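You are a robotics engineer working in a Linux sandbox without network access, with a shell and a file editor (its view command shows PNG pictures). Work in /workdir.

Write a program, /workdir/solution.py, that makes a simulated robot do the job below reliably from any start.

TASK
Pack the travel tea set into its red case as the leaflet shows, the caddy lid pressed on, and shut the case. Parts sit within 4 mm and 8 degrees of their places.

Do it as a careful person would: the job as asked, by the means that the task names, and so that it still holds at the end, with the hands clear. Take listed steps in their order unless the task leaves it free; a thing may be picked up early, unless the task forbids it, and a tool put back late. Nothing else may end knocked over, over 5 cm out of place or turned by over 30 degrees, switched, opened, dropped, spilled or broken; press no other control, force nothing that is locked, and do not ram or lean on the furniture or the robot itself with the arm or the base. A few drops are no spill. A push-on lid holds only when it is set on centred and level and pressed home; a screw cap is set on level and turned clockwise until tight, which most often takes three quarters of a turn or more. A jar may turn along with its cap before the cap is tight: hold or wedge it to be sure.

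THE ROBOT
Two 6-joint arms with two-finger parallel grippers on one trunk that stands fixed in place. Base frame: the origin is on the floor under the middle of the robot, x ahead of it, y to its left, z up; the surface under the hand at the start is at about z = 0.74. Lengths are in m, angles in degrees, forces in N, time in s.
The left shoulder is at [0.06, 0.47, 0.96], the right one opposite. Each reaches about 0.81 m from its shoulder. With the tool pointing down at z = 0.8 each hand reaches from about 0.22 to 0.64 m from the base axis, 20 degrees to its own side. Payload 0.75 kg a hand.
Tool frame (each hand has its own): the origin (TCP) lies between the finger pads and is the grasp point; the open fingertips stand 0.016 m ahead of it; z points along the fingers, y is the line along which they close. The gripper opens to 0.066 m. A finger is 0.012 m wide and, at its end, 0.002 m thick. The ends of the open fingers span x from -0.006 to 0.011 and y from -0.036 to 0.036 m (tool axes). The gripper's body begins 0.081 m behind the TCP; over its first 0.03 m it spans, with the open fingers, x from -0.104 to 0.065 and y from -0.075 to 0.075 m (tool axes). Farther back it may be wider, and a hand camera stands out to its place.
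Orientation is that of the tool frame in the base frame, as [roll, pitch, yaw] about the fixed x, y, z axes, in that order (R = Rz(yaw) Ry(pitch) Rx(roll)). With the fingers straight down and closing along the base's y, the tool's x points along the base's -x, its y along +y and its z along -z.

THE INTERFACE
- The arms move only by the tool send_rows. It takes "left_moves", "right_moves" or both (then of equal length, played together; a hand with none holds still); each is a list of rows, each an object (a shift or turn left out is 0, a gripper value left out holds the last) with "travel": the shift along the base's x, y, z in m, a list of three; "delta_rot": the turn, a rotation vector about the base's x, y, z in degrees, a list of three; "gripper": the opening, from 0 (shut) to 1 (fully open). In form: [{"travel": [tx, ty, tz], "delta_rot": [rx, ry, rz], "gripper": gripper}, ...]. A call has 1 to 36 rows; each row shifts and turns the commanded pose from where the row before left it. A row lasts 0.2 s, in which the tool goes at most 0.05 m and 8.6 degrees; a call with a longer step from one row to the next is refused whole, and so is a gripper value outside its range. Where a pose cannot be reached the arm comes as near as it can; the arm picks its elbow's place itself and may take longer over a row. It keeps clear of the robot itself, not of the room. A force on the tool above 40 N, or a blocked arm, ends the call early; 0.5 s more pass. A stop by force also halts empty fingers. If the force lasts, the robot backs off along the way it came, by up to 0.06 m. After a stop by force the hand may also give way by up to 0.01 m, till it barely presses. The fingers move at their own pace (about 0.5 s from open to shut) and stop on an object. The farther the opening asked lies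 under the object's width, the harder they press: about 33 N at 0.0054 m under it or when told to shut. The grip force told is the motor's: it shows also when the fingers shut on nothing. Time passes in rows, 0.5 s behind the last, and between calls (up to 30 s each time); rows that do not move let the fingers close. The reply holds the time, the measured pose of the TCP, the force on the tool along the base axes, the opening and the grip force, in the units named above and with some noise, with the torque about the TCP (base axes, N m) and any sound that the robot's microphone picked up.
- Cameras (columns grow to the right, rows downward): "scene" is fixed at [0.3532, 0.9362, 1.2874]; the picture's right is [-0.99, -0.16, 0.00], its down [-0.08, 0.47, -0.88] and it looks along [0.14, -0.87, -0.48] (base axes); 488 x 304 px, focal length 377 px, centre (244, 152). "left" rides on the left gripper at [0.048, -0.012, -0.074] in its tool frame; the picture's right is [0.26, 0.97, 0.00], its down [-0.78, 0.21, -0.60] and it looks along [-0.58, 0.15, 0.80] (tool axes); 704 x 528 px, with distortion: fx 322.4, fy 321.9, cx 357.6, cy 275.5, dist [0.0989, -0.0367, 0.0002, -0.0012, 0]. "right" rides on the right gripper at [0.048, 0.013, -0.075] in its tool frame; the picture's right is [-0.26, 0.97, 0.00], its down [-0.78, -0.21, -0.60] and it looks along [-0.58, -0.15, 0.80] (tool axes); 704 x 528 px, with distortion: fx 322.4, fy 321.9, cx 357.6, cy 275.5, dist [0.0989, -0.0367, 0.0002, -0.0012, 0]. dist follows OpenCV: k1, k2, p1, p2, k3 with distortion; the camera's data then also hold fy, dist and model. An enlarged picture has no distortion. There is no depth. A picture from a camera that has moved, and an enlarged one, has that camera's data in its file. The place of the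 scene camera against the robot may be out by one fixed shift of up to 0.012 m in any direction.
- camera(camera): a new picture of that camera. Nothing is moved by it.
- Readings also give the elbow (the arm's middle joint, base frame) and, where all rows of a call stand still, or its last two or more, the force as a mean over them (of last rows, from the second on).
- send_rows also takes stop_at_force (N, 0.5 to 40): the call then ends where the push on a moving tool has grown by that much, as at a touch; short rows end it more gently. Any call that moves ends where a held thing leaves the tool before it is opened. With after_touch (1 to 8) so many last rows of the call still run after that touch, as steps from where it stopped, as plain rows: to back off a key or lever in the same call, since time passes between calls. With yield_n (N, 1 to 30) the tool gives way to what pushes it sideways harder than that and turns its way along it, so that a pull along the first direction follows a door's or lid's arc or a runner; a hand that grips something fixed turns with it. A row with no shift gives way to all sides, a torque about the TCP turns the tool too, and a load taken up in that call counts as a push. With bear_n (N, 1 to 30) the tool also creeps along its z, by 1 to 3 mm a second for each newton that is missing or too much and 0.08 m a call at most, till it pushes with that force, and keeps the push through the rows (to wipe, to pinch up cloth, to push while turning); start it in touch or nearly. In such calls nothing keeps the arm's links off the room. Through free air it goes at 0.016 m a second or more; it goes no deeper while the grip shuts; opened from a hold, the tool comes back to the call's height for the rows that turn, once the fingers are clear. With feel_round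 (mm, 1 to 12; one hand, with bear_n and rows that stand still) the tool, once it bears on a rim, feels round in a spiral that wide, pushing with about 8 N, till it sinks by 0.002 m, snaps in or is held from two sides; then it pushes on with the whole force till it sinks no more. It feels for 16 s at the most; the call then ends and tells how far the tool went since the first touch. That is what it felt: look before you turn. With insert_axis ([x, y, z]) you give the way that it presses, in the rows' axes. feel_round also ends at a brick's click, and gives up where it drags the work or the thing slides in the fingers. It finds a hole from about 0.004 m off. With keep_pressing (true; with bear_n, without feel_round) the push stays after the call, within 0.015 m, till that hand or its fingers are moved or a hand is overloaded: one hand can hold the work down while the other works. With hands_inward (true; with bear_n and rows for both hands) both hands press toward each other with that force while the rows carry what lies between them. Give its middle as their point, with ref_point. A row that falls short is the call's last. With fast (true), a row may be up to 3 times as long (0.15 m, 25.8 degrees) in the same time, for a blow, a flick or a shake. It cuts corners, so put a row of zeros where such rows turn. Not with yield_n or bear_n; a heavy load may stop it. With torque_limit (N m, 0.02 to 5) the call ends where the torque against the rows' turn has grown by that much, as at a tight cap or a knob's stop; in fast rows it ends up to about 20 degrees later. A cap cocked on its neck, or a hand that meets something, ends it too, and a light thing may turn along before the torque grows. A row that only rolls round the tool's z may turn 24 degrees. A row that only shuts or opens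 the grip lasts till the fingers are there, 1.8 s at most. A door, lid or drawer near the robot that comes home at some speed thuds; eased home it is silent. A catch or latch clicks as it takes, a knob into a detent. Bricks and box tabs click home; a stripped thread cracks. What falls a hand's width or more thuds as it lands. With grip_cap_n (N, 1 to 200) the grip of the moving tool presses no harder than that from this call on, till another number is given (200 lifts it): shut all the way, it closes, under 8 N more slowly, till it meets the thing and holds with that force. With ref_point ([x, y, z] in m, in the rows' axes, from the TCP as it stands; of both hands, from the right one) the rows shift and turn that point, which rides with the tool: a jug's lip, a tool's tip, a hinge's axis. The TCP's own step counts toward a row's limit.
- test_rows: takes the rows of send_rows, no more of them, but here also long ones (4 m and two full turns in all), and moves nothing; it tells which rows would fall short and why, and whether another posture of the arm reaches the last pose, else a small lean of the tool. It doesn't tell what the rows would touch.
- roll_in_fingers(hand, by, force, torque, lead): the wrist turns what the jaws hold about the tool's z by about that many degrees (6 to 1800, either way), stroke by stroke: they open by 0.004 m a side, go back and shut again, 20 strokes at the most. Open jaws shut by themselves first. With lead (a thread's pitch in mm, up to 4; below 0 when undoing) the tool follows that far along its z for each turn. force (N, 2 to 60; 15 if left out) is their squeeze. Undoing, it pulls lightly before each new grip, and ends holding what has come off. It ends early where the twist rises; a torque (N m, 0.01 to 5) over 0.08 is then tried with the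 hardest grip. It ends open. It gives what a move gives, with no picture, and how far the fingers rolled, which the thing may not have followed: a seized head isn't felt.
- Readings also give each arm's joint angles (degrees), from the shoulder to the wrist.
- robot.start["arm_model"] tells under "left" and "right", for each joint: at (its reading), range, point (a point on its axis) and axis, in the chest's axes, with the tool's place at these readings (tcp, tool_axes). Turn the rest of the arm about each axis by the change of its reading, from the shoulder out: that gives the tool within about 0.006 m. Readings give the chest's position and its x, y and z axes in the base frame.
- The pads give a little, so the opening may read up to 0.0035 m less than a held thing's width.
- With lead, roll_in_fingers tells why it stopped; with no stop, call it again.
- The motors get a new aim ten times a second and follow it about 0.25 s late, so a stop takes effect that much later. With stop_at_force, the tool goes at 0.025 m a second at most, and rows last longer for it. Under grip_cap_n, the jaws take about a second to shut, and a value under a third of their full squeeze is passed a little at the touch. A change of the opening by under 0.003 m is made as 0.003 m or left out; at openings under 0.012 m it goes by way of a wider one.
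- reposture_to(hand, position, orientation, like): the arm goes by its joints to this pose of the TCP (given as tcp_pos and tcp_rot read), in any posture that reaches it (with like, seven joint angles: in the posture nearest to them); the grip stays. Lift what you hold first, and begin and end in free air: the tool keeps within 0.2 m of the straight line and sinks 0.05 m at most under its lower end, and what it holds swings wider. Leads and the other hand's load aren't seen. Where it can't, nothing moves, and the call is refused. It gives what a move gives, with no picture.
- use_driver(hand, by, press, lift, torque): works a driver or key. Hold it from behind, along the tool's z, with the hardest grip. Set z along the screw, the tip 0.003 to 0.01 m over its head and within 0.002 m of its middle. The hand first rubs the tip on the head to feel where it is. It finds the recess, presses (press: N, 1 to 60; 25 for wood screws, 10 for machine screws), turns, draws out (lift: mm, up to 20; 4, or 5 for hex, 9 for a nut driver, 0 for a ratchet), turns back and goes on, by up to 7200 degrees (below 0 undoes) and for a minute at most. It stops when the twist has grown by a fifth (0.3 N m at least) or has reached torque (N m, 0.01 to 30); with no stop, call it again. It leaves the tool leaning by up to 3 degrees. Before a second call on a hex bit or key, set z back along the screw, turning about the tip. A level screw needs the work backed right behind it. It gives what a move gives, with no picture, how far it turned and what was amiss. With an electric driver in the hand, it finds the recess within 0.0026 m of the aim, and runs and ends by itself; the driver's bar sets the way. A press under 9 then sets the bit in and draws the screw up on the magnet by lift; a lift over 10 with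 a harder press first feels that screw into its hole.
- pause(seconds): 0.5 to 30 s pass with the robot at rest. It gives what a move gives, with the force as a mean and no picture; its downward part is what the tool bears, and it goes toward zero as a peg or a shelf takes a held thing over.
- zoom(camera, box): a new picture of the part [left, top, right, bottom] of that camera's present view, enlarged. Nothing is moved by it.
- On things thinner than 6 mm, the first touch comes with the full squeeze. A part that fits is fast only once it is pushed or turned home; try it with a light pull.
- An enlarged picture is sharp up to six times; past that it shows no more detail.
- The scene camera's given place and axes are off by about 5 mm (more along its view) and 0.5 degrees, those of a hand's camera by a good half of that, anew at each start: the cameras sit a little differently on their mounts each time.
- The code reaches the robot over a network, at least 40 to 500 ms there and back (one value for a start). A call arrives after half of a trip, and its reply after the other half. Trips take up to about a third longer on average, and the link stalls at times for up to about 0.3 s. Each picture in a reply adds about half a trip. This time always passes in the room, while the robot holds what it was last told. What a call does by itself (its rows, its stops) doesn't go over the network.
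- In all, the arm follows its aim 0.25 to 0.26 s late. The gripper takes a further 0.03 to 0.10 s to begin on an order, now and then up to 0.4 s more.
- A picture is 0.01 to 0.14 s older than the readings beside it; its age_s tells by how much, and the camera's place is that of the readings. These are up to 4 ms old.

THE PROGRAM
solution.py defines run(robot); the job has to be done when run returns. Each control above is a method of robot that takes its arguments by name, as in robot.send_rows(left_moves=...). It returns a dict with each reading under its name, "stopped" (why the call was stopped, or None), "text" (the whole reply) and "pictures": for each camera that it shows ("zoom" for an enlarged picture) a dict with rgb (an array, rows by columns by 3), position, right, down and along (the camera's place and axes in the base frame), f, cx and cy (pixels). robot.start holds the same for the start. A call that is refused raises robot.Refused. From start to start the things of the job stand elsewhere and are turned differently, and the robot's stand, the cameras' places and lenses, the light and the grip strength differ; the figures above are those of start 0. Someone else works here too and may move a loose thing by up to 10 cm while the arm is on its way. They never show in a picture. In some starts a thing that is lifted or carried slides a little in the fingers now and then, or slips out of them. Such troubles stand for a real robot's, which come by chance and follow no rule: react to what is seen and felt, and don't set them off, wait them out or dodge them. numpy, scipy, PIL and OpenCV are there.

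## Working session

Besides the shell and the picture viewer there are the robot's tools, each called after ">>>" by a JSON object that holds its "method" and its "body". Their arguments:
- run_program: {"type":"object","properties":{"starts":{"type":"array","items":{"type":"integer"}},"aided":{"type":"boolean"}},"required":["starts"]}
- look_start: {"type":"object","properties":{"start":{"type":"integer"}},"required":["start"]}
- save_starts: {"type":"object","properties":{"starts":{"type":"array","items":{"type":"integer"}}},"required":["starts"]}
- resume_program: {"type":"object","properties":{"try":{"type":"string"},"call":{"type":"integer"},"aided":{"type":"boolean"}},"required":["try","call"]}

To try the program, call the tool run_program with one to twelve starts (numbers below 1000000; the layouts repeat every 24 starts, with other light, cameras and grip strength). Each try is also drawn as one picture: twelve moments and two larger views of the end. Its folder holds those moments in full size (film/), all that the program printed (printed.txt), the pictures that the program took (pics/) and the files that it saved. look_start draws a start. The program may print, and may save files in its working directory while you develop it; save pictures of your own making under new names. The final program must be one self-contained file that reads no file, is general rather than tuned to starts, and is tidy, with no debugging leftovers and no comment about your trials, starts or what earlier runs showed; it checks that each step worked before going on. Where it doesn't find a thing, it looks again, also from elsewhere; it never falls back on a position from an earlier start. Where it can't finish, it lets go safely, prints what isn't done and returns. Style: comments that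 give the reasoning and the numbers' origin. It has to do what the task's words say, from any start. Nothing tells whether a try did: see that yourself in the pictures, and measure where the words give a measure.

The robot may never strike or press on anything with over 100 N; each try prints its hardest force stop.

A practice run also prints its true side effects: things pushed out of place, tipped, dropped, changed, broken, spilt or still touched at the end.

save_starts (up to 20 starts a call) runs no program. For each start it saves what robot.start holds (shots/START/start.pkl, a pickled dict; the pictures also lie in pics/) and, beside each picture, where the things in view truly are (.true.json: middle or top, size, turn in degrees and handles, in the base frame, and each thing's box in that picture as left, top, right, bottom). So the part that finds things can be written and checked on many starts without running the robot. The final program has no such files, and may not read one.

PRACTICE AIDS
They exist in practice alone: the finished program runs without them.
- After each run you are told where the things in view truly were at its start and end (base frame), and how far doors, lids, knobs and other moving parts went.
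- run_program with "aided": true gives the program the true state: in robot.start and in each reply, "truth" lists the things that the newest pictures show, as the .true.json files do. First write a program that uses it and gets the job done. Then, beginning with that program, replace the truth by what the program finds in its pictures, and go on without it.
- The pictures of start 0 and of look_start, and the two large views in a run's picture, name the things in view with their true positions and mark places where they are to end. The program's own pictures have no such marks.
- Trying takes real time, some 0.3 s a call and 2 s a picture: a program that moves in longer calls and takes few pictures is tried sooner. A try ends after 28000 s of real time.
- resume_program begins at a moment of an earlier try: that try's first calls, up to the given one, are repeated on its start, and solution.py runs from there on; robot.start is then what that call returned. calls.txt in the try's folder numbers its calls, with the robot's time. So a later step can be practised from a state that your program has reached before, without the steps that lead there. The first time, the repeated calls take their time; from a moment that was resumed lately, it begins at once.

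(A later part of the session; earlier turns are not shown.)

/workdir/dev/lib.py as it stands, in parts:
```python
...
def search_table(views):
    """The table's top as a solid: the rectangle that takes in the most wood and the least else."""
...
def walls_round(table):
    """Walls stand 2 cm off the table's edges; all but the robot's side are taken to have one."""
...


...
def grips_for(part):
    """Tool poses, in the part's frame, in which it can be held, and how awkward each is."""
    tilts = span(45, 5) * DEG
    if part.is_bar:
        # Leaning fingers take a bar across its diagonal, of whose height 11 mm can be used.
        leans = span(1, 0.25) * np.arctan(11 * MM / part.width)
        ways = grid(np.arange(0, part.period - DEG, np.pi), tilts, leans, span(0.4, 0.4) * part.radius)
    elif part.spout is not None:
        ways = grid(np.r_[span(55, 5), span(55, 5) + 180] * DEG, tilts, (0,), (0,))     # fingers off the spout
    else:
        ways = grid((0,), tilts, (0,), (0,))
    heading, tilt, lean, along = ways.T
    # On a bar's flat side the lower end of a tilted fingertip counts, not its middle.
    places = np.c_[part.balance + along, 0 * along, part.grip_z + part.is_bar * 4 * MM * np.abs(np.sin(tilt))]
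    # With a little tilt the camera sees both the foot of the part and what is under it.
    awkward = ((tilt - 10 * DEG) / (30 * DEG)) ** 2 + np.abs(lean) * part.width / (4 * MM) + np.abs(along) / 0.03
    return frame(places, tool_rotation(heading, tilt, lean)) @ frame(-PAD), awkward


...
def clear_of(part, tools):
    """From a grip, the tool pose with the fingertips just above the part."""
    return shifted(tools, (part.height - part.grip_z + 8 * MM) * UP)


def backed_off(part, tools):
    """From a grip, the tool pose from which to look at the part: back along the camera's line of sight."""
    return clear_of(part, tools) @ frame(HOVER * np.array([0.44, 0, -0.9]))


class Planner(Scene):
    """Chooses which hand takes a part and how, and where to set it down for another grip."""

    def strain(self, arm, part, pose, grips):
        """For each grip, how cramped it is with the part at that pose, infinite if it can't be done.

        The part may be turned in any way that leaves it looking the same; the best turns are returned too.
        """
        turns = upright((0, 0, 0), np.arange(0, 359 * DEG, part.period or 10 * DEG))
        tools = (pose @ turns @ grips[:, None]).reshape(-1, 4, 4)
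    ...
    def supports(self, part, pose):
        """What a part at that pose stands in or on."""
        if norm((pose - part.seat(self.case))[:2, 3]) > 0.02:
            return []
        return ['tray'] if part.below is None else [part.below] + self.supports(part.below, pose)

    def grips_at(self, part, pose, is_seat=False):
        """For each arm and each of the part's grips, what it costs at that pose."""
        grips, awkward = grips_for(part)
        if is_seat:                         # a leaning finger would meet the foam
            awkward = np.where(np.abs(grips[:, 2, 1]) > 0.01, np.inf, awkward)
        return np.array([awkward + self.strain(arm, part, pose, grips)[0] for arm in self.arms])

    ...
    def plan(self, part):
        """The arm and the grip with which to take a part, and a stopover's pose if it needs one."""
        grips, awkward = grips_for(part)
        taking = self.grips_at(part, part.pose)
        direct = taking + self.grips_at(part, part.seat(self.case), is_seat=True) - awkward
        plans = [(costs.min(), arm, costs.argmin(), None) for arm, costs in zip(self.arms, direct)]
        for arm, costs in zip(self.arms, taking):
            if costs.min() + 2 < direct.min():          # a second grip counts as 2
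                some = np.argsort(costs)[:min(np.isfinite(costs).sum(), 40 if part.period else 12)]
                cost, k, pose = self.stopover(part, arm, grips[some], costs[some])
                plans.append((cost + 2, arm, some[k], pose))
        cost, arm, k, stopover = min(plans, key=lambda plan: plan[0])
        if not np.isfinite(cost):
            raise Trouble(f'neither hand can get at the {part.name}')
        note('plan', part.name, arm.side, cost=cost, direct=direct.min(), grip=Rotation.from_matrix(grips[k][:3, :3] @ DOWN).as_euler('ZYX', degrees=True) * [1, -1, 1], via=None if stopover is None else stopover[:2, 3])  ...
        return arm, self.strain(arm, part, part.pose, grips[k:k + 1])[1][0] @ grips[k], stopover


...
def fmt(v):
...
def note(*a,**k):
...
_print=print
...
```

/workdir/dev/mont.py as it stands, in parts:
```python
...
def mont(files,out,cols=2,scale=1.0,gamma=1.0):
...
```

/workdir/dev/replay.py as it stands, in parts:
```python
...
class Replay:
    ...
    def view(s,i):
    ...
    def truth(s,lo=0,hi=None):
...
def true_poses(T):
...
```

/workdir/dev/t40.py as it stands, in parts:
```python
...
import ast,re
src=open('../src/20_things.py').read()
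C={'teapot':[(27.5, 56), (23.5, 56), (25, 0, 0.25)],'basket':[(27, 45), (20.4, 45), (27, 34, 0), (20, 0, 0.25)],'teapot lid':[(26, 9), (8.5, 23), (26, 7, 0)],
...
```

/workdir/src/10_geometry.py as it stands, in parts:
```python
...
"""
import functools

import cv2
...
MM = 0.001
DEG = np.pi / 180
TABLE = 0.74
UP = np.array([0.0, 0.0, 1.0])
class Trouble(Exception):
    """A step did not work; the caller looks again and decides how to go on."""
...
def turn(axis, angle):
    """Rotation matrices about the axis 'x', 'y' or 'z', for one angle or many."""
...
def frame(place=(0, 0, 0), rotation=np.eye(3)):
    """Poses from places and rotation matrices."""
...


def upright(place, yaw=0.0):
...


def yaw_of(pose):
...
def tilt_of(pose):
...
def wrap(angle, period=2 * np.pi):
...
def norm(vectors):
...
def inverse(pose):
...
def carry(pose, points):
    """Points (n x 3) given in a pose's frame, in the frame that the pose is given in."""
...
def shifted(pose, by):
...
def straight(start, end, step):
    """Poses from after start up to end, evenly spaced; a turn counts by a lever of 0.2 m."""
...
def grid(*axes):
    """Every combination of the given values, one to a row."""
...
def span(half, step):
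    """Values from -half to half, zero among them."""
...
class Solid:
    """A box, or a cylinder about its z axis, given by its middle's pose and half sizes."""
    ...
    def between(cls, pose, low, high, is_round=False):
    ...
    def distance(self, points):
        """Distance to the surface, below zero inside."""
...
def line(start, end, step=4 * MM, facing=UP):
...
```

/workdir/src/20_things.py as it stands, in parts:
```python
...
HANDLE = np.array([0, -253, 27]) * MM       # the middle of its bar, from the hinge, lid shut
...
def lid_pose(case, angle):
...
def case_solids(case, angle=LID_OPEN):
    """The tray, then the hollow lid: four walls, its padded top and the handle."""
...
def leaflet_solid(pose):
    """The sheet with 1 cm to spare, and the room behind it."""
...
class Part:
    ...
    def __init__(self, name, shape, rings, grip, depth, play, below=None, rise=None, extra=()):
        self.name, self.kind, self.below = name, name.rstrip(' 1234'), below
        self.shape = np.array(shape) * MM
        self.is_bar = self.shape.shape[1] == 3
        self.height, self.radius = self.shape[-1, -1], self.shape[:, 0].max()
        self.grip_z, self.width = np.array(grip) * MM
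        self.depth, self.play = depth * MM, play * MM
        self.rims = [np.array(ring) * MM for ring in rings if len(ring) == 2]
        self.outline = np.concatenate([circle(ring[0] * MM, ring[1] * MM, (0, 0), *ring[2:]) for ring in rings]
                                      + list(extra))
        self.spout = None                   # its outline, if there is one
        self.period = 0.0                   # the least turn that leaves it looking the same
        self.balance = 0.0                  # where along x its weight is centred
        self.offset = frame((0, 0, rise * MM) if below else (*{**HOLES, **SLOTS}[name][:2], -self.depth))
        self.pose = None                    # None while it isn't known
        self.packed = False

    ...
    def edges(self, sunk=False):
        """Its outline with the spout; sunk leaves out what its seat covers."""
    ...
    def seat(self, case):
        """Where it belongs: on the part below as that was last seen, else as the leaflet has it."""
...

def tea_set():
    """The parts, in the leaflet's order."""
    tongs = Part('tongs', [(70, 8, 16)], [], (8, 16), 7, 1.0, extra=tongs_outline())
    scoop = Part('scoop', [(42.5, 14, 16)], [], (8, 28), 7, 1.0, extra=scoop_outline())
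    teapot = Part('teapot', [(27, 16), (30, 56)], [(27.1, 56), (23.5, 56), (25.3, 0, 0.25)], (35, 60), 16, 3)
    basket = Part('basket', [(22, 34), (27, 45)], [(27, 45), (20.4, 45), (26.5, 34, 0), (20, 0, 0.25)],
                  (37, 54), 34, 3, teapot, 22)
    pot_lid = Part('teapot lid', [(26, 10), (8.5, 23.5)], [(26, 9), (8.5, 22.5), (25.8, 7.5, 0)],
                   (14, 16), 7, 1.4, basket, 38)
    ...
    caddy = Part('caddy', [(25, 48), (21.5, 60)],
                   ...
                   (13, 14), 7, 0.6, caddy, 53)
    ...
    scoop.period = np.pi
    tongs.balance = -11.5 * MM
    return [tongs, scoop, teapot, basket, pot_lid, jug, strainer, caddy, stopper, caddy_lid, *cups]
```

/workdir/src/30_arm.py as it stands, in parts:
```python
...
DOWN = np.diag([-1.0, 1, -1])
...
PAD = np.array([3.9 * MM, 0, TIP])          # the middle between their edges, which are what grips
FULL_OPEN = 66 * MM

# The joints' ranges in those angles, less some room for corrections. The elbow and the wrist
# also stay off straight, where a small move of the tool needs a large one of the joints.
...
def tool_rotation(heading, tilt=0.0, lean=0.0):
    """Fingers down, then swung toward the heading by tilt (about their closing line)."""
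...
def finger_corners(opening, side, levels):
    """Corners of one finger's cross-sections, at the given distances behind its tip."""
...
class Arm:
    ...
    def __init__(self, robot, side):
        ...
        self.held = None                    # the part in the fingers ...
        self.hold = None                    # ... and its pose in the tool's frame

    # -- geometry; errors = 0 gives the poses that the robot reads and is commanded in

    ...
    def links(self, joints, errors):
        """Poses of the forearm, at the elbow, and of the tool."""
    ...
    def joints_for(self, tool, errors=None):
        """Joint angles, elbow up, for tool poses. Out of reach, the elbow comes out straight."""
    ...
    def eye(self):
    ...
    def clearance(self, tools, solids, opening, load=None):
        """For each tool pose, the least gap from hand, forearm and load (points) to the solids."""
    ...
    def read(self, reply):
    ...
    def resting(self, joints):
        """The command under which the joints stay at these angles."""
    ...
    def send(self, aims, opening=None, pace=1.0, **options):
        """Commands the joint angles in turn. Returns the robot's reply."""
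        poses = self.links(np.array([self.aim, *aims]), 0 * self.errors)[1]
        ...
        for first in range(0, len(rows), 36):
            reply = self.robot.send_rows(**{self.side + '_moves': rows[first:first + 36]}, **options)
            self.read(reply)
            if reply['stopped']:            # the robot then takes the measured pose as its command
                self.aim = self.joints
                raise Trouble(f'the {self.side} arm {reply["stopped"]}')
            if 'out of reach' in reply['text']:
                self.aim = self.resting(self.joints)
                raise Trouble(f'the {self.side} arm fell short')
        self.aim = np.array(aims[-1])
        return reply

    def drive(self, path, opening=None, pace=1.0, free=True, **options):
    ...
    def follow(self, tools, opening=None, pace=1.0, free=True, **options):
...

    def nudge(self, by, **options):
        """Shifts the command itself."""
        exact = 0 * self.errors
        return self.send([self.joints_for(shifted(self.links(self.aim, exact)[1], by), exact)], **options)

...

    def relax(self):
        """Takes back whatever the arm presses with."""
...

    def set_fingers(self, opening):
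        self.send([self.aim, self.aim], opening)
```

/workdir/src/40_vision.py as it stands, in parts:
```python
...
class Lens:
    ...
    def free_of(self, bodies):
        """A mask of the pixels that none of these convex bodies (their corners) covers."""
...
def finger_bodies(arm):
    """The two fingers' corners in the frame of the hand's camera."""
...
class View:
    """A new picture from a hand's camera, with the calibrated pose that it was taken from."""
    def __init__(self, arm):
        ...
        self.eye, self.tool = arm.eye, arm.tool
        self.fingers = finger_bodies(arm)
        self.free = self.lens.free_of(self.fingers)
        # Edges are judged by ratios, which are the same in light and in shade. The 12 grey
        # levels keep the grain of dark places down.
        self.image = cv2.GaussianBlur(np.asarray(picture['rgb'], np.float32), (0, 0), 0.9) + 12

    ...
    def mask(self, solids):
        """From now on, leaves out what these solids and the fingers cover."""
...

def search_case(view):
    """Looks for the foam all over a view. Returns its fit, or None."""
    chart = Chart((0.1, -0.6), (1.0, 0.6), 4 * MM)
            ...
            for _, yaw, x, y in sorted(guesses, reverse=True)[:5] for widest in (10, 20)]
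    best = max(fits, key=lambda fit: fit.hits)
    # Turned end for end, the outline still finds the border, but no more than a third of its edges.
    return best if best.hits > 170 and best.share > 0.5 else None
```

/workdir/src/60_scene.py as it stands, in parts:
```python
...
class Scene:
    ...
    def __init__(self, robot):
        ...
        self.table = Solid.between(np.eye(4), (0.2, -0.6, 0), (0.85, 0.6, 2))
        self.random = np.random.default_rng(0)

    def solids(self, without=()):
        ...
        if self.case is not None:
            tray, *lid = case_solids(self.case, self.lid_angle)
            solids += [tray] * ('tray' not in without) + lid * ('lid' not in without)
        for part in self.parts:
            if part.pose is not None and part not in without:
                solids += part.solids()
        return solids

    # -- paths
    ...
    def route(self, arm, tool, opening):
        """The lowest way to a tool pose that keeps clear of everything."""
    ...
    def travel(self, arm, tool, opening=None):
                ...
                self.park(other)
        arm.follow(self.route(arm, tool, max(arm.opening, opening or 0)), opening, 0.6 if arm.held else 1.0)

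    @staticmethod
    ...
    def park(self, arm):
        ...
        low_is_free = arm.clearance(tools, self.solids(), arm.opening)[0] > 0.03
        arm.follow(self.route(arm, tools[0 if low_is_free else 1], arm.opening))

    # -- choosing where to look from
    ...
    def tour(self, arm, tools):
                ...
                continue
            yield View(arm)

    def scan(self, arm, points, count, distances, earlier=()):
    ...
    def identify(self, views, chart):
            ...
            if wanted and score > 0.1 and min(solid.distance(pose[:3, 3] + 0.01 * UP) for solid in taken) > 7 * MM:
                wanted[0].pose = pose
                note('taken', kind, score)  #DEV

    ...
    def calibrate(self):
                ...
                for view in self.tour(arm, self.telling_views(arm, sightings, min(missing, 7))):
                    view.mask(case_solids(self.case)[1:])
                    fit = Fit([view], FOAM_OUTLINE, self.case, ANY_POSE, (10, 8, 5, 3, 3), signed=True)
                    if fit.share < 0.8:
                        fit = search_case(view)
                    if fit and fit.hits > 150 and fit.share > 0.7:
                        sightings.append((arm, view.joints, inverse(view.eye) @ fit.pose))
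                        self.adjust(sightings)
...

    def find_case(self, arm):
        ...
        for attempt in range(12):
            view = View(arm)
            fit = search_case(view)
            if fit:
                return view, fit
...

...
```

View /workdir/dev/m.png

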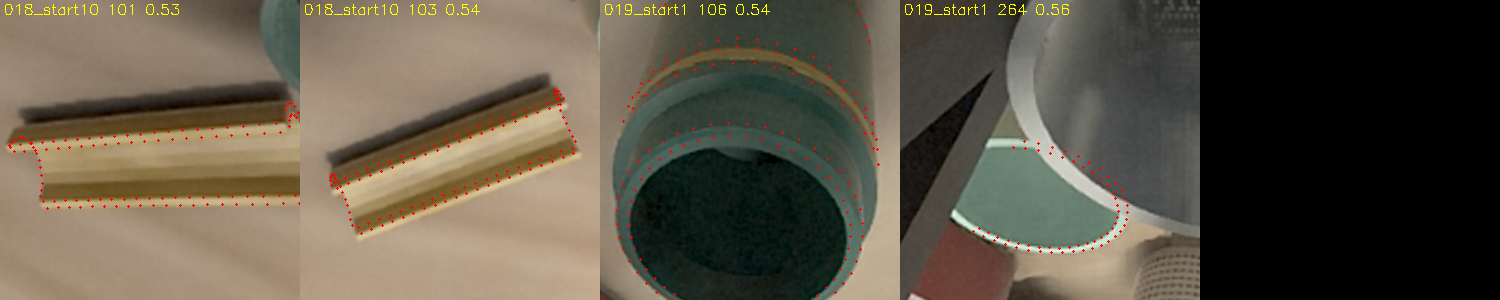

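```bash
cd /workdir && python3 - <<'E'
def sub(p,pairs):
    s=open(p).read()
    for a,b in pairs:
        assert s.count(a)==1,(p,a,s.count(a)); s=s.replace(a,b)
    open(p,'w').write(s)
open('dev/sub.py','w').write('''def sub(p,*pairs):
    p='/workdir/src/'+p;s=open(p).read()
    for a,b in zip(pairs[::2],pairs[1::2]):
        assert s.count(a)==1,(p,a,s.count(a)); s=s.replace(a,b)
    open(p,'w').write(s)
def cut(p,a,b,new):
    p='/workdir/src/'+p;s=open(p).read();i=s.index(a);j=s.index(b,i) if b else len(s)
    open(p,'w').write(s[:i]+new+s[j:])
''')
import sys;sys.path.insert(0,'dev')
from sub import *
sub('20_things.py',"""        self.pose = None                    # None while it isn't known
""","""        self.push = 0                       # the force, in N, with which it is pressed in at the most
        self.pose = None                    # None while it isn't known
        self.lost_at = None                 # where it was last, if it has gone from there
""","""    tongs.balance = -11.5 * MM
""","""    tongs.balance = -11.5 * MM
    stopper.push, caddy_lid.push = 12, FIRM
""","""def tea_set():""","""FIRM = 34                                   # N: push fits and catches take up to 25, the joints' friction some more


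def tea_set():""")
sub('30_arm.py',"""FULL_OPEN = 66 * MM
""","""FULL_OPEN = 66 * MM
STIFFNESS = np.array([45, 260, 220, 80, 37, 10])    # N m per radian: the forces read, over the command's lead
""","""        self.hold = None                    # ... and its pose in the tool's frame
""","""        self.hold = None                    # ... and its pose in the tool's frame
        self.heard = ''                     # the sounds during its moves
""","""            reply = self.robot.send_rows(**{self.side + '_moves': rows[first:first + 36]}, **options)
            self.read(reply)
            if reply['stopped']:            # the robot then takes the measured pose as its command
                self.aim = self.joints
                raise Trouble(f'the {self.side} arm {reply["stopped"]}')
            if 'out of reach' in reply['text']:
                self.aim = self.resting(self.joints)
                raise Trouble(f'the {self.side} arm fell short')
        self.aim = np.array(aims[-1])
        return reply
""","""            try:
                reply = self.robot.send_rows(**{self.side + '_moves': rows[first:first + 36]}, **options)
            except self.robot.Refused as refusal:
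                raise Trouble(f'the {self.side} arm refused a move: {refusal}') from None
            self.read(reply)
            self.heard += ''.join(line for line in reply['text'].splitlines() if line.startswith('heard'))
            if reply['stopped'] or 'out of reach' in reply['text']:
                self.aim = self.resting(self.joints)        # the command stays where the move ended
                raise Trouble(f'the {self.side} arm: {reply["stopped"] or "fell short"}')
        self.aim = np.array(aims[-1])
""",'''"""Commands the joint angles in turn. Returns the robot's reply."""''','''"""Commands the joint angles in turn."""''',
"""        return self.send([self.joints_for(shifted(self.links(self.aim, exact)[1], by), exact)], **options)""",
"""        self.send([self.joints_for(shifted(self.links(self.aim, exact)[1], by), exact)])""","def nudge(self, by, **options):","def nudge(self, by):",
"""    def relax(self):""",'''    def bear_down(self, joints, force):
        """Commands so far past these joint angles that the fingertips push straight down with that force."""
        tools = self.links(joints + np.r_[np.zeros((1, 6)), 1e-4 * np.eye(6)], self.errors)[1]
        heights = carry(tools, PAD[None])[:, 0, 2]
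        self.send([self.resting(joints) + force * (heights[0] - heights[1:]) / 1e-4 / STIFFNESS])

    def relax(self):''',"""    def set_fingers(self, opening):
        self.send([self.aim, self.aim], opening)""","""    def set_fingers(self, opening, **options):
        self.send([self.aim, self.aim], opening, **options)""")
sub('40_vision.py',"""        self.fingers = finger_bodies(arm)
        self.free = self.lens.free_of(self.fingers)
""","""        self.fingers = finger_bodies(arm)
        self.free = self.lens.free_of(self.fingers)
        if arm.held:
            arm.held.pose = self.tool @ arm.hold
""","def search_case(view):\n    \"\"\"Looks for the foam all over a view. Returns its fit, or None.\"\"\"","def search_case(view):\n    \"\"\"Looks for the foam all over a view. Returns the likeliest fits, the best first.\"\"\"",
"""    best = max(fits, key=lambda fit: fit.hits)
    # Turned end for end, the outline still finds the border, but no more than a third of its edges.
    return best if best.hits > 170 and best.share > 0.5 else None
""","""    return sorted(fits, key=lambda fit: -fit.hits)
""")
sub('60_scene.py',"""                        fit = search_case(view)
                    if fit and fit.hits""","""                        fit = search_case(view)[0]
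                    if fit.hits""","""            fit = search_case(view)
            if fit:
""","""            fit = search_case(view)[0]
            # Turned end for end, the outline still finds the border, but no more than a third of its edges.
            if fit.hits > 170 and fit.share > 0.5:
""","""            tray, *lid = case_solids(self.case, self.lid_angle)
            solids += [tray] * ('tray' not in without) + lid * ('lid' not in without)
        for part in self.parts:
            if part.pose is not None and part not in without:
                solids += part.solids()
        return solids
""","""            tray, *lid, handle = case_solids(self.case, self.lid_angle)
            for name, pieces in (('tray', [tray]), ('lid', lid), ('handle', [handle])):
                solids += pieces * (name not in without)
        for part in self.parts:
            if part.pose is not None and part not in without:
                solids += part.solids()
            elif part.pose is None and part.lost_at is not None and 'lost' not in without:
                size = 0.1 + part.radius
                solids.append(Solid.between(frame(part.lost_at), (-size, -size, 0), (size, size, part.height), True))
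        return solids

    def put_case(self, pose):
        \"\"\"Notes a new pose of the case; what is packed goes along with it.\"\"\"
        pose = upright(pose[:3, 3], yaw_of(pose))
        for part in self.parts:
            if part.packed:
                part.pose = pose @ inverse(self.case) @ part.pose
        self.case = pose

    @contextlib.contextmanager
    def supposing(self, case=None, lid_angle=None, gone=(), more=()):
        \"\"\"For planning: the scene with the case or its lid elsewhere, some parts gone or more solids.\"\"\"
        before = self.case, self.lid_angle, self.fixtures, [part.pose for part in self.parts]
        if case is not None:
            self.put_case(case)
        if lid_angle is not None:
            self.lid_angle = lid_angle
        self.fixtures = self.fixtures + list(more)
        for part in gone:
            part.pose = None
        try:
            yield
        finally:
            self.case, self.lid_angle, self.fixtures, poses = before
            for part, pose in zip(self.parts, poses):
                part.pose = pose

    def loose_parts(self):
        return [part for part in self.parts if part.pose is not None and not part.packed
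                and all(part is not arm.held for arm in self.arms)]
""","""        self.random = np.random.default_rng(0)
""","""        self.busy = self.arms[0]            # the arm that was last sent somewhere
        self.random = np.random.default_rng(0)
""","""        arm.follow(self.route(arm, tool, max(arm.opening, opening or 0)), opening, 0.6 if arm.held else 1.0)
""","""        self.busy = arm
        arm.follow(self.route(arm, tool, max(arm.opening, opening or 0)), opening, 0.6 if arm.held else 1.0)
""","""        arm.follow(self.route(arm, tools[0 if low_is_free else 1], arm.opening))
""","""        self.busy = arm
        arm.follow(self.route(arm, tools[0 if low_is_free else 1], arm.opening))
""","""            yield View(arm)
""","""            view = View(arm)
            yield view.mask(case_solids(self.case, self.lid_angle)[1:] + (arm.held.solids() if arm.held else []))
""","""                    view.mask(case_solids(self.case)[1:])
""","",
"""        tray, *lid = case_solids(self.case, self.lid_angle)
        points = points[tray.distance(points) > 0.01]
        return [view.mask(lid) for arm""","""        points = points[case_solids(self.case)[0].distance(points) > 0.01]
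        return [view for arm""","                wanted[0].pose = pose\n","                wanted[0].pose, wanted[0].lost_at = pose, None\n")
sub('10_geometry.py',"import functools\n","import contextlib\nimport functools\n")
E
cat > src/70_planning.py <<'E'


# ---------------------------------------------------------------- choosing grips

HOVER = 22 * MM                             # how far above a thing the hand stops to look


@functools.cache
def grips_for(part):
    """Tool poses, in the part's frame, in which it can be held, and how awkward each is."""
    tilts = span(45, 5) * DEG
    if part.is_bar:
        # Leaning fingers take a bar across its diagonal, of whose height 11 mm can be used.
        leans = span(1, 0.25) * np.arctan(11 * MM / part.width)
        ways = grid(np.arange(0, part.period - DEG, np.pi), tilts, leans, span(0.4, 0.4) * part.radius)
    elif part.spout is not None:
        ways = grid(np.r_[span(60, 7.5) - 90, span(60, 7.5) + 90] * DEG, tilts, (0,), (0,))
    else:
        ways = grid((0,), tilts, (0,), (0,))
    heading, tilt, lean, along = ways.T
    # On a bar's flat side the lower end of a tilted fingertip counts, not its middle.
    places = np.c_[part.balance + along, 0 * along, part.grip_z + part.is_bar * 4 * MM * np.abs(np.sin(tilt))]
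    grips = frame(places, tool_rotation(heading, tilt, lean)) @ frame(-PAD)
    # With a little tilt the camera sees both the foot of the part and what is under it.
    # A thin knob, though, would swing into line with the fingers.
    best_tilt = 10 * DEG if part.is_bar or part.width > 0.02 else 0
    awkward = ((tilt - best_tilt) / (30 * DEG)) ** 2 + np.abs(lean) * part.width / (4 * MM) + np.abs(along) / 0.03
    if part.spout is not None:              # the fingers have to pass it on their way down
        fingers = np.concatenate([finger_corners(part.width, side, np.arange(0, 50, 4)) for side in (-1, 1)])
        passing = carry(grips, fingers)[:, None] + grid((0,), (0,), np.arange(0, 0.03, 0.005))[:, None]
        clear = part.solids(np.eye(4))[-1].distance(passing).min((1, 2)) > 4 * MM
        grips, awkward = grips[clear], awkward[clear]
    return grips, awkward


def opening_for(part):
    return min(part.width + 13 * MM, FULL_OPEN)


def clear_of(part, tools):
    """From a grip, the tool pose with the fingertips just above the part."""
    return shifted(tools, (part.height - part.grip_z + 9 * MM) * UP)


def backed_off(part, tools):
    """From a grip, the tool pose from which to look at the part: back along the camera's line of sight."""
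    return clear_of(part, tools) @ frame(HOVER * np.array([0.44, 0, -0.9]))


class Planner(Scene):
    """Chooses which hand takes a part and how, and where to set it down for another grip."""

    def cramp(self, arm, stations, solids, opening, spare=1.0):
        """How cramped the arm is over some stations (stations x choices x pose); infinite if it can't be there.

        A plan is made with something to spare, as the move itself will come out a little different.
        """
        leeway = arm.leeway(stations).min(0)
        cramp = np.full(len(leeway), np.inf)
        near = leeway > (4 * spare - 3) * DEG
        if near.any():
            room = np.min([arm.clearance(tools[near], solids, opening) for tools in stations], 0)
            twist = np.abs(arm.joints_for(stations[0][near])[:, 5])
            cramp[near] = np.where(room < spare * 3 * MM, np.inf, 3 * np.maximum(1 - room / (12 * MM), 0) ** 2
                                   + 2 * np.maximum(1 - leeway[near] / (15 * DEG), 0) ** 2 + 0.15 * twist)
        return cramp

    def strain(self, arm, part, pose, grips, spare=1.0):
        """For each grip, how cramped it is with the part at that pose.

        The part may be turned in any way that leaves it looking the same; the best turns are returned too.
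        """
        turns = upright((0, 0, 0), np.arange(0, 359 * DEG, part.period or 10 * DEG))
        tools = (pose @ turns @ grips[:, None]).reshape(-1, 4, 4)
        stations = np.array([tools, shifted(tools, (part.depth + HOVER) * UP), backed_off(part, tools)])
        solids = self.solids(without=[part] + self.supports(part, pose))
        strain = self.cramp(arm, stations, solids, opening_for(part), spare).reshape(len(grips), -1)
        return strain.min(1), turns[strain.argmin(1)]

    def supports(self, part, pose):
        """What a part at that pose stands in or on."""
        if norm((pose - part.seat(self.case))[:2, 3]) > 0.02:
            return []
        return ['tray'] if part.below is None else [part.below] + self.supports(part.below, pose)

    def grips_at(self, part, pose, is_seat=False):
        """For each arm and each of the part's grips, what it costs at that pose."""
        grips, awkward = grips_for(part)
        usable = np.abs(grips[:, 2, 1]) < (0.01 if is_seat else 1)      # a leaning finger would meet the foam
        costs = np.full((2, len(grips)), np.inf)
        costs[:, usable] = [self.strain(arm, part, pose, grips[usable])[0] for arm in self.arms]
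        return costs + awkward

    def seating(self, part):
        return self.grips_at(part, part.seat(self.case), is_seat=True)

    def stopover(self, part, arm, grips, costs, onward):
        """The best free place on the table for a part that is brought in one of these grips.

        onward tells what each arm and grip cost for the step after.
        Returns the whole cost, the grip's number and the part's pose there.
        """
        choices = [np.argsort(row)[:min(np.isfinite(row).sum(), 25 if part.period else 3)] for row in onward]
        takers = [k for k, choice in enumerate(choices) if len(choice)]
        best = (np.inf, 0, None)
        if not takers:
            return best
        all_grips = grips_for(part)[0]
        places = grid(np.arange(0.22, 0.7, 0.01), span(0.58, 0.01), (TABLE + 0.01,))
        room = np.min([solid.distance(places + rise * UP) for solid in self.solids(without=[part]) for rise in (0, 0.04)]
                      + [-self.table.distance(places) - 0.01], 0) - part.radius
        ranges = np.array([norm((places - who.shoulder)[:, :2]) for who in self.arms])
        # Beyond 0.56 m from a shoulder the hand has to tilt more and more.
        stretch = np.maximum(ranges - 0.56, 0) / 0.1
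        hassle = 2 * np.maximum(1 - room / 0.04, 0) + norm(places - part.pose[:3, 3]) + norm(
            places - part.seat(self.case)[:3, 3])
        promise = hassle + stretch[self.arms.index(arm)] ** 2 + stretch[takers].min(0) ** 2
        promise += self.random.uniform(0, 1.5, len(places)) + np.where(room > 12 * MM, 0, np.inf)
        for tried, k in enumerate(np.argsort(promise)[:min(np.isfinite(promise).sum(), 500)]):
            if tried > (150 if part.period else 40) and np.isfinite(best[0]):
                break
            pose = upright((*places[k, :2], TABLE), self.random.uniform(-np.pi, np.pi))
            there = costs + self.strain(arm, part, pose, grips)[0] + hassle[k]
            if there.min() + onward.min() < best[0]:
                away = min((onward[t, choices[t]] + self.strain(self.arms[t], part, pose, all_grips[choices[t]])[0]).min()
                           for t in takers)
                best = min(best, (there.min() + away, there.argmin(), pose), key=lambda plan: plan[0])
        return best

    def plan(self, part, keep_off=None):
        """The arm and the grip with which to take a part, and a stopover's pose if it needs one.

        With keep_off, the part is only to be set aside, out of the way of these solids.
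        """
        grips, awkward = grips_for(part)
        taking = self.grips_at(part, part.pose)
        onward = np.array([awkward, awkward]) if keep_off else self.seating(part)
        direct = taking + onward - awkward + (np.inf if keep_off else 0)
        plans = [(costs.min(), arm, costs.argmin(), None) for arm, costs in zip(self.arms, direct)]
        for arm, costs in zip(self.arms, taking):
            if costs.min() + 2 < direct.min():          # a second grip counts as 2
                some = np.argsort(costs)[:min(np.isfinite(costs).sum(), 40 if part.period else 12)]
                with self.supposing(more=keep_off or ()):
                    cost, k, pose = self.stopover(part, arm, grips[some], costs[some], onward)
                plans.append((cost + 2, arm, some[k], pose))
        cost, arm, k, stopover = min(plans, key=lambda plan: plan[0])
        if not np.isfinite(cost):
            raise Trouble(f'neither hand can move the {part.name} from where it is')
        note('plan', part.name, arm.side, cost=cost, direct=direct.min(), grip=Rotation.from_matrix(grips[k][:3, :3] @ DOWN).as_euler('ZYX', degrees=True) * [1, -1, 1], via=None if stopover is None else stopover[:2, 3])  #DEV
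        return arm, self.strain(arm, part, part.pose, grips[k:k + 1])[1][0] @ grips[k], stopover

    # -- the case's lid

    def handle_grips(self, angle, ways):
        """Tool poses round the handle's bar. A way is the dip about the bar, the tilt along it, and the roll."""
        dip, tilt, roll = ways.T
        rotations = turn('x', -dip - np.pi / 2) @ turn('y', tilt) @ turn('z', roll)
        return lid_pose(self.case, angle) @ frame(HANDLE, rotations) @ frame((-PAD[0], 0, -4 * MM))

    def plan_lid(self, count=18):
        """The cost of shutting the lid by its handle, the arm, and the lid's angles with the hand's way at each.

        The round bar turns freely in the fingers, so the hand may take another slant at each angle.
        """
        ways = grid(span(80, 5), span(40, 10), (0, 180)) * DEG
        angles = np.linspace(self.lid_angle, 0, count)
        change = np.sum(((ways[:, None] - ways) * [1, 2, 100]) ** 2, -1) / max(angles[0] - angles[1], DEG) ** 2
        plans = []
        for arm in self.arms:
            total, before = np.zeros(len(ways)), []
            for angle in angles:
                tools = self.handle_grips(angle, ways)
                stations = [tools] + [tools @ frame((0, 0, -0.03))] * int(angle in angles[[0, -1]])
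                with self.supposing(lid_angle=angle, gone=self.parts):
                    cramp = self.cramp(arm, np.array(stations), self.solids(['handle', 'lost']), 16 * MM)
                before.append(np.argmin(total + 0.2 * change, 1))
                total = np.min(total + 0.2 * change, 1) + cramp
            chosen = [total.argmin()]
            for earlier in before[:0:-1]:
                chosen.insert(0, earlier[chosen[0]])
            plans.append((total.min() / count, arm, np.c_[angles, ways[chosen]]))
        return min(plans, key=lambda plan: plan[0])

    # -- where the case has to stand

    def is_workable(self):
        """Whether the hands can get at each loose part, at its seat and at the lid."""
        by_distance = sorted(self.loose_parts(), key=lambda part: norm((part.pose - lid_pose(self.case, 0))[:3, 3]))
        return (all(self.grips_at(part, part.pose).min() < 8 for part in by_distance)
                and all(self.seating(part).min() < 4 for part in self.parts if not part.packed)
                and self.plan_lid(6)[0] < 3)

    def slide_to(self, goal, swing):
        """Poses of the case as it is slid to the goal: straight there, then turned by swing on the spot."""
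        middle = frame((0, 46 * MM, 0))     # of what the tray and the open lid cover together
        start, end = self.case @ middle, goal @ middle
        there = frame(end[:3, 3], start[:3, :3])
        turns = upright((0, 0, 0), np.linspace(0, swing, int(abs(swing) / (4 * DEG)) + 2)[1:])
        return np.r_[straight(start, there, 12 * MM), there @ turns] @ inverse(middle)

    def obstacles(self, path):
        """The parts that the case would come near on that path, or None if it meets anything else."""
        def gaps(points):
            local = carry(inverse(np.r_[[self.case], path]), points)
            return np.min([solid.distance(local).min(1) for solid in case_solids(np.eye(4), self.lid_angle)], 0)

        corners = carry(path, np.concatenate([solid.corners() for solid in case_solids(np.eye(4), self.lid_angle)]))
        if (min(solid.distance(corners).min() for solid in self.body + self.fixtures + walls_round(self.table)) < 0.015
                or self.table.distance(path[:, :3, 3]).max() > -0.09):
            return None
        near = [(part, gaps(part.corners(part.pose))) for part in self.loose_parts()]
        return [part for part, gap in near if gap.min() < min(25 * MM, max(gap[0] - 2 * MM, 12 * MM))]

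    def plan_case(self):
        """The easiest slide after which the case faces the robot and all can be reached.

        Returns its goal and swing, and the parts that have to be set aside first.
        """
        options = []
        for x, y, yaw in grid(np.arange(0.4, 0.49, 0.02), np.arange(-0.24, 0.01, 0.02), np.array([-100, -90, -80]) * DEG):
            goal, short = upright((x, y, self.case[2, 3]), yaw), wrap(yaw - yaw_of(self.case))
            if self.table.distance(case_solids(goal)[0].corners()).max() > -0.01:
                continue
            for swing in [short] + [short - np.sign(short) * 2 * np.pi] * int(abs(short) > 2):
                path = self.slide_to(goal, swing)
                parts = self.obstacles(path)
                if parts is not None:       # setting a part aside is as much work as 20 steps of the slide
                    options.append((len(path) + 20 * len(parts), goal, swing, parts))
        movable = functools.cache(lambda part: self.grips_at(part, part.pose).min() < 8)
        for _, goal, swing, parts in sorted(options, key=lambda option: option[0]):
            if all(map(movable, parts)):
                with self.supposing(case=goal, gone=parts):
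                    if self.is_workable():
                        note('case to', goal[:2, 3], yaw_of(goal) / DEG, swing / DEG, *[part.name for part in parts])  #DEV
                        return goal, swing, parts
        raise Trouble('there is no place for the case at which all can be reached')

    def plan_stroke(self, path):
        """The arm and the grip that take the case furthest along a path, its width, and how many steps that is."""
        # The foam can be pinched between two holes, or with the wall: x, y, heading, width.
        pinches = np.array([(x, -100.8, 0, 24.5) for x in (-108, -36, 36, 108)]
                           + [(x, -64.5, 90, 24) for x in (-145, -72, 0, 72, 145)]
                           + [(-142, 57.7, 90, 32), (-51.6, 57.7, 90, 36), (40, 57.7, 90, 37), (134, 57.7, 90, 48)])
        number, flip, tilt = grid(range(len(pinches)), (0, 180), span(40, 10)).T
        x, y, heading, width = pinches[number.astype(int)].T
        grips = frame(np.c_[x, y, 0 * x - 9] * MM, tool_rotation((heading + flip) * DEG, tilt * DEG)) @ frame(-PAD)
        plans = []
        for arm in self.arms:
            cramps = []
            for case in [self.case, *path]:
                with self.supposing(case=case):
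                    stations = np.array([case @ grips, shifted(case @ grips, 0.04 * UP)])
                    cramps.append(self.cramp(arm, stations, self.solids(['tray']), 0.045))
            worst = np.maximum.accumulate(cramps)
            steps = np.sum(worst < 2.5, 0) - 1
            # Far from the middle, the pinch has more twist to bear.
            costs = worst[steps, np.arange(len(grips))] + (tilt / 30) ** 2 + np.hypot(x, y - 30) / 50 - steps
            k = costs.argmin()
            plans.append((costs[k], arm, grips[k], width[k] * MM, steps[k]))
        _, arm, grip, width, steps = min(plans, key=lambda plan: plan[0])
        if steps < 1:
            raise Trouble('neither hand can slide the case')
        note('stroke', arm.side, carry(grip, PAD[None])[0] / MM, tilt_of(grip @ frame((0, 0, 0), DOWN)) / DEG, steps, 'of', len(path))  #DEV
        return arm, grip, width, steps
E
python3 dev/build.py; cat dev/t35.py
```

```text
1842 lines
from replay import *
import sys,warnings;warnings.simplefilter('ignore')
lib.ECHO=1
for n in map(int,sys.argv[1:]):
    R=Replay(f'008_start{n}');a,b=R.keep['survey'];sc=R.scene;sc.__class__=Planner
    A=[R.view(i).mask(case_solids(sc.case)[1:]) for i in R.calls if a<=i<b]
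    sc.table=search_table(A);T=R.truth(0,b)
    t=[t for t in T if t['name']=='leaflet'][0];sc.fixtures=[leaflet_solid(upright((*t['centre'][:2],TABLE),t['yaw']*DEG)@frame((0,-.0965,0)))]
    for k,q in sorted(true_poses(T),key=lambda kq:-kq[1][1,3]):
        next(p for p in sc.parts if p.kind==k and p.pose is None).pose=q
    for p in sc.parts:
        t0=time.time()
        try:
            for _ in range(3):
                arm,g,via=sc.plan(p)
                if via is None:break
                p.pose=via
        except Trouble as e:lib._print(e)
        p.pose=p.seat(sc.case);p.packed=True
        if time.time()-t0>3:lib._print('   t',time.time()-t0)
```

```bash
cd /workdir/dev && cat > t47.py <<'E'
from replay import *
from mont import mont
import sys,warnings;warnings.simplefilter('ignore')
lib.ECHO=1
def draw(sc,path=()):
    im=np.full((330,560,3),255,np.uint8)
    def poly(s,c):
        p=s.corners();cv2.polylines(im,[cv2.convexHull(np.int32(np.c_[(0.65-p[:,1])*400,(0.95-p[:,0])*400]))],True,c,1)
    for c in path:
        for s in case_solids(c)[0:6:5]:poly(s,(200,220,255))
    for s in sc.solids()+[sc.table]:poly(s,(0,0,0))
    return im
ims=[]
def load(n):
    R=Replay(f'008_start{n}');a,b=R.keep['survey'];sc=R.scene;sc.__class__=Planner
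    A=[R.view(i).mask(case_solids(sc.case)[1:]) for i in R.calls if a<=i<b]
    sc.table=search_table(A);T=R.truth(0,b)
    t=[t for t in T if t['name']=='leaflet'][0];sc.fixtures=[leaflet_solid(upright((*t['centre'][:2],TABLE),t['yaw']*DEG)@frame((0,-.0965,0)))]
    for k,q in sorted(true_poses(T),key=lambda kq:-kq[1][1,3]):
        next(p for p in sc.parts if p.kind==k and p.pose is None).pose=q
    return sc
for n in map(int,sys.argv[1:]):
    sc=load(n);t0=time.time();w=sc.is_workable();lib._print('==',n,w,round(time.time()-t0,1))
    try:
        if not w:
            goal,swing,parts=sc.plan_case();lib._print('   t',round(time.time()-t0))
            path=sc.slide_to(goal,swing);ims.append(draw(sc,path))
            keep=[Solid.between(c,(-.18,-.135,-.03),(.18,.23,.03)) for c in path[::-3]]+case_solids(goal)
            for p in parts:p.pose=sc.plan(p,keep)[2]
            ims.append(draw(sc,path))
            while len(path):
                k=sc.plan_stroke(path)[3];sc.put_case(path[k-1]);path=path[k:]
            lib._print('   t',round(time.time()-t0),sc.is_workable())
        c,arm,W=sc.plan_lid();lib._print('lid',fmt(c),arm.side,fmt(W[::3,1]/DEG),fmt(W[::3,2]/DEG),fmt(W[-1]/DEG),round(time.time()-t0))
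    except Trouble as e:lib._print(e);ims.append(draw(sc))
if ims:mont(ims,'m.png',2)
E
time python3 t47.py 5 0 16 14 15 17
```

```text
== 5 False 4.7
[0] case to [0.48,-0.06] -80.00 5.75 cup 2 cup 3 
   t 11
[0] plan cup 2 left cost=2.48 direct=inf grip=[0.,10.,0.] via=[0.54,0.2]
[0] plan cup 3 right cost=6.39 direct=inf grip=[0.,40.,0.] via=[0.63,-0.31]
[0] stroke right [0.,-64.5,-9.] 10.00 5 of 5 
   t 26 True
lid 0.49 right [-80.,-55.,-30.,-10.,10.,25.] [-10.,-10.,-10.,-10.,-10.,-10.] [0.,35.,-10.,0.] 31
== 0 False 0.0
[0] case to [0.42,-0.1] -90.00 5.61 
   t 7
[0] stroke right [40.,57.7,-9.] 0.00 4 of 4 
   t 7 True
lid 0.40 right [-60.,-45.,-25.,0.,25.,55.] [0.,0.,0.,0.,0.,0.] [0.,70.,0.,0.] 13
== 16 False 0.4
[0] case to [0.4,-0.02] -100.00 -6.69 cup 2 
   t 10
[0] plan cup 2 left cost=2.39 direct=inf grip=[0.,10.,0.] via=[0.48,0.22]
[0] stroke right [40.,57.7,-9.] 0.00 7 of 7 
   t 18 True
lid 0.50 right [-65.,-50.,-25.,0.,30.,60.] [-10.,-10.,-10.,-10.,-10.,-10.] [0.,70.,-10.,0.] 24
== 14 False 3.3
[0] case to [0.48,-0.2] -100.00 81.36 teapot strainer caddy lid cup 3 
   t 10
[0] plan teapot right cost=3.01 direct=inf grip=[-37.5,10.,-0.] via=[0.57,-0.53]
[0] plan strainer right cost=2.87 direct=inf grip=[0.,20.,0.] via=[0.67,-0.51]
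[0] plan caddy lid right cost=2.62 direct=inf grip=[0.,5.,0.] via=[0.47,-0.53]
[0] plan cup 3 right cost=5.10 direct=inf grip=[0.,40.,0.] via=[0.28,0.06]
[0] stroke right [134.,57.7,-9.] 10.00 32 of 32 
   t 39 True
lid 0.24 right [-55.,-40.,-25.,-10.,5.,20.] [0.,0.,0.,0.,0.,0.] [0.,30.,0.,0.] 45
== 15 False 4.9
[0] case to [0.4,-0.04] -100.00 165.45 
   t 14
[0] stroke left [145.,-64.5,-9.] 10.00 32 of 43 
[0] stroke right [40.,57.7,-9.] 0.00 11 of 11 
   t 17 True
lid 0.46 right [-70.,-55.,-30.,0.,30.,60.] [0.,0.,0.,0.,0.,0.] [0.,70.,0.,0.] 23
== 17 False 2.2
[0] case to [0.46,-0.14] -90.00 170.28 teapot caddy cup 2 
   t 7
[0] plan teapot right cost=4.70 direct=inf grip=[-75.,45.,0.] via=[0.47,-0.52]
[0] plan caddy left cost=3.55 direct=inf grip=[0.,35.,0.] via=[0.55,0.18]
[0] plan cup 2 left cost=2.71 direct=inf grip=[0.,10.,0.] via=[0.57,0.31]
neither hand can slide the case
real	2m50.119s
user	2m48.994s
sys	0m0.763s
```

View /workdir/dev/m.png

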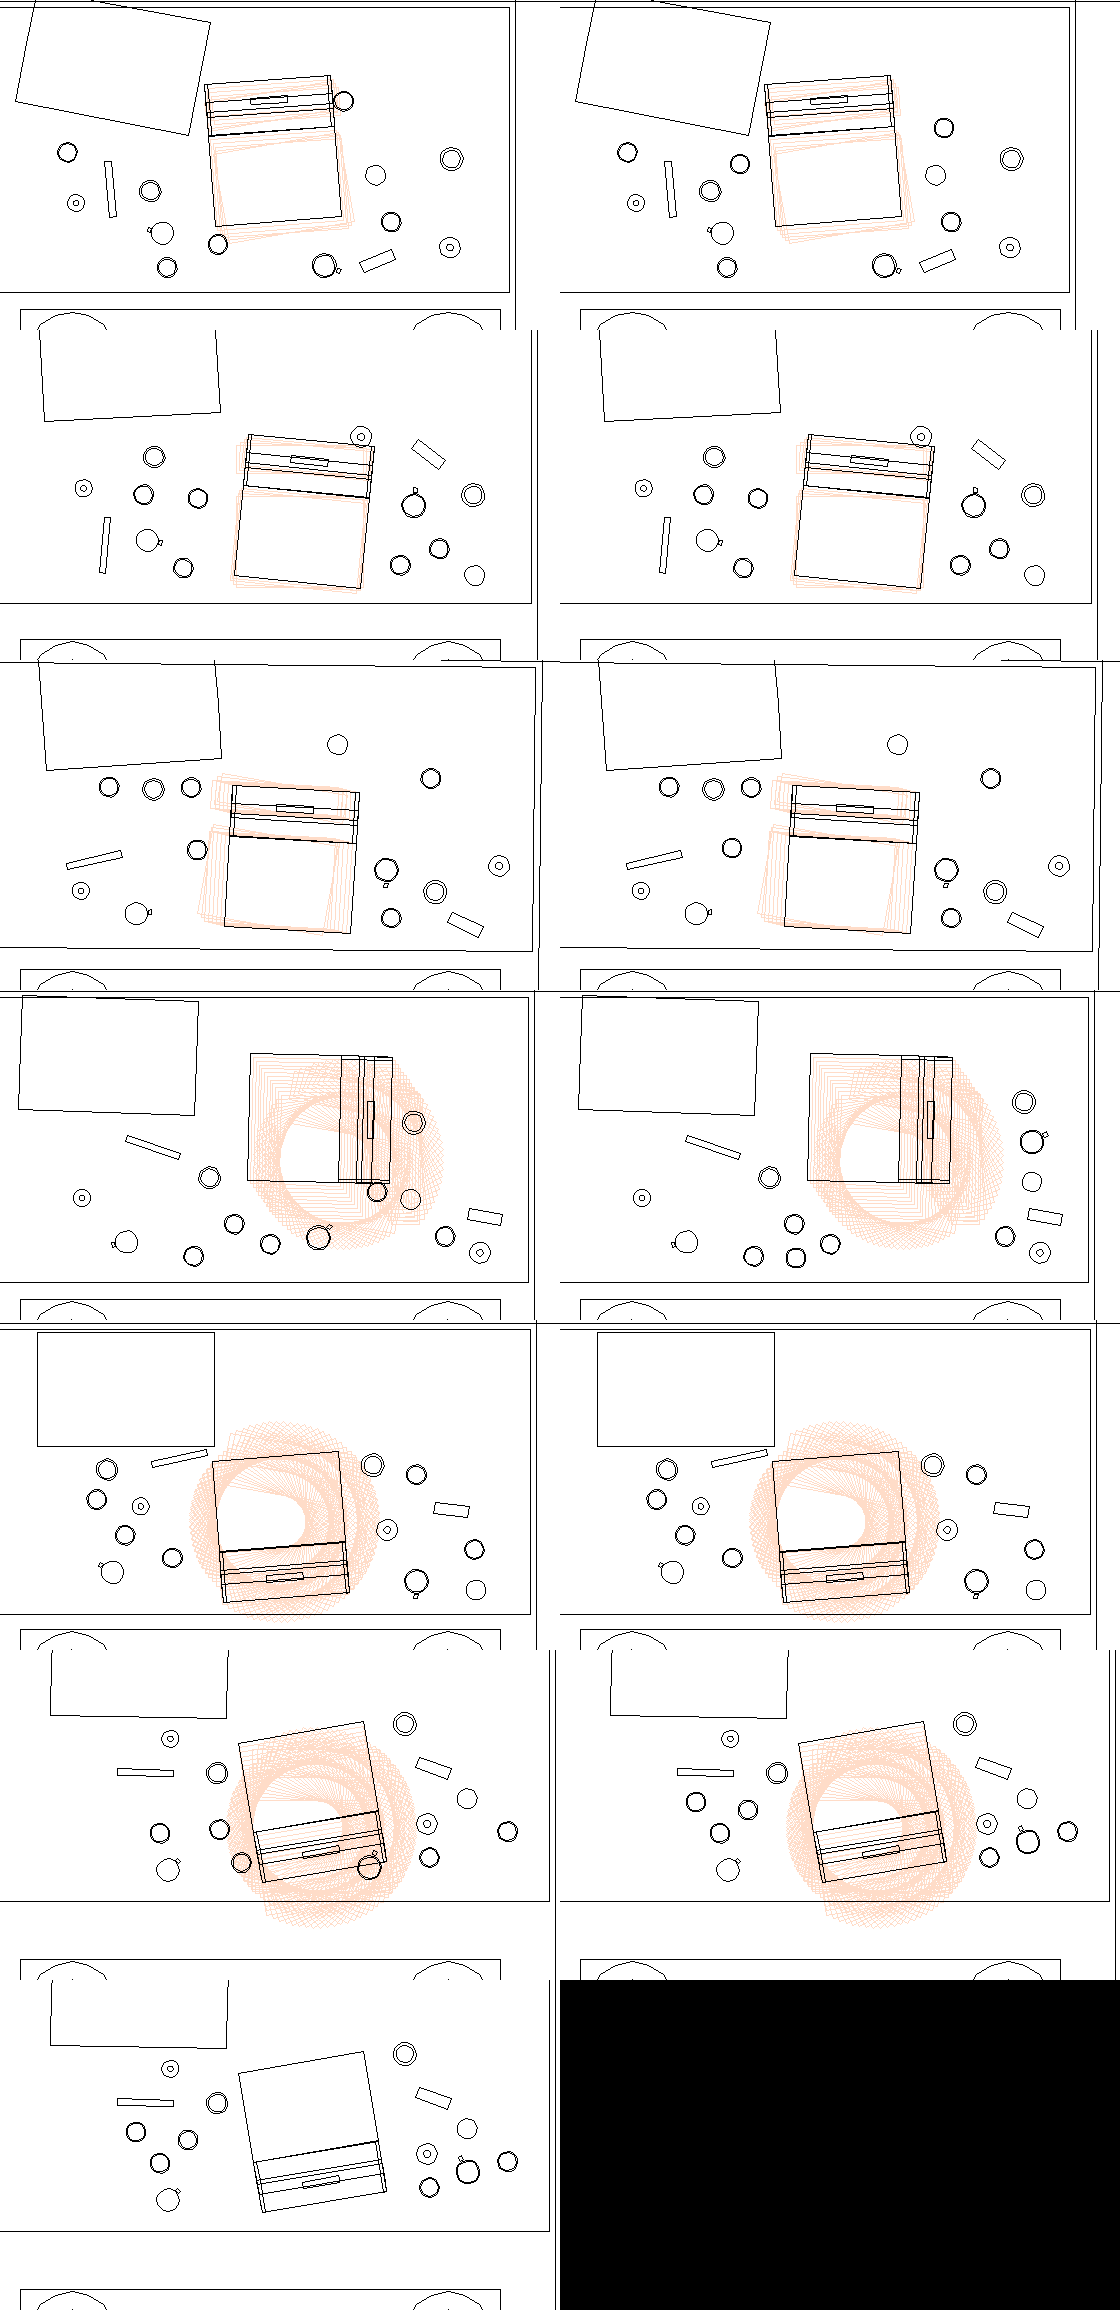

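```bash
cd /workdir/dev && cat > t48.py <<'E'
import sys;sys.argv=sys.argv[:1]
from t47 import *
sc=load(5)
lib._print([fmt(sc.grips_at(p,p.pose).min()) for p in sc.parts],[fmt(sc.seating(p).min()) for p in sc.parts],sc.plan_lid(6)[0])
sc=load(17)
pinches = np.array([(x, -100.8, 0, 24.5) for x in (-108, -36, 36, 108)]+ [(x, -64.5, 90, 24) for x in (-145, -72, 0, 72, 145)]+ [(-142, 57.7, 90, 32), (-51.6, 57.7, 90, 36), (40, 57.7, 90, 37), (134, 57.7, 90, 48),(-98,17,0,25),(84,21.3,0,21)])
W=grid(range(len(pinches)), (0, 180), span(60, 5),span(15,15));number, flip, tilt,lean = W.T
x, y, heading, width = pinches[number.astype(int)].T
grips = frame(np.c_[x, y, 0 * x - 9] * MM, tool_rotation((heading + flip) * DEG, tilt * DEG,lean*DEG)) @ frame(-PAD)
for arm in sc.arms:
    c=sc.cramp(arm,np.array([sc.case @ grips, shifted(sc.case @ grips, 0.04 * UP)]), sc.solids(['tray']), 0.045)
    for k in np.argsort(c)[:8]:lib._print(arm.side,fmt(c[k]),W[k])
E
python3 t48.py
```

```text
['0.08', '0.32', '0.03', '0.01', '0.04', '0.08', '0.01', '0.11', '0.01', '0.02', '0.01', '0.02', '3.73', '0.03'] ['0.34', '0.17', '0.19', '0.14', '0.45', '0.49', '0.46', '0.05', '0.25', '0.03', '0.00', '0.03', '0.00', '0.01'] inf
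right 0.34 [  9. 180.   0.  15.]
right 0.43 [  4. 180.  40.  15.]
right 0.77 [  4. 180.  35.  15.]
right 1.06 [ 13.   0.  25. -15.]
right 1.08 [  4.   0. -40. -15.]
right 1.10 [  9. 180.  -5.  15.]
right 1.40 [  4. 180.  45.  15.]
right 1.57 [  4. 180.  30.  15.]
left inf [  0.   0. -60. -15.]
left inf [  0.   0. -60.   0.]
left inf [  0.   0. -60.  15.]
left inf [  0.   0. -55. -15.]
left inf [  0.   0. -55.   0.]
left inf [  0.   0. -55.  15.]
left inf [  0.   0. -50. -15.]
left inf [  0.   0. -50.   0.]
```

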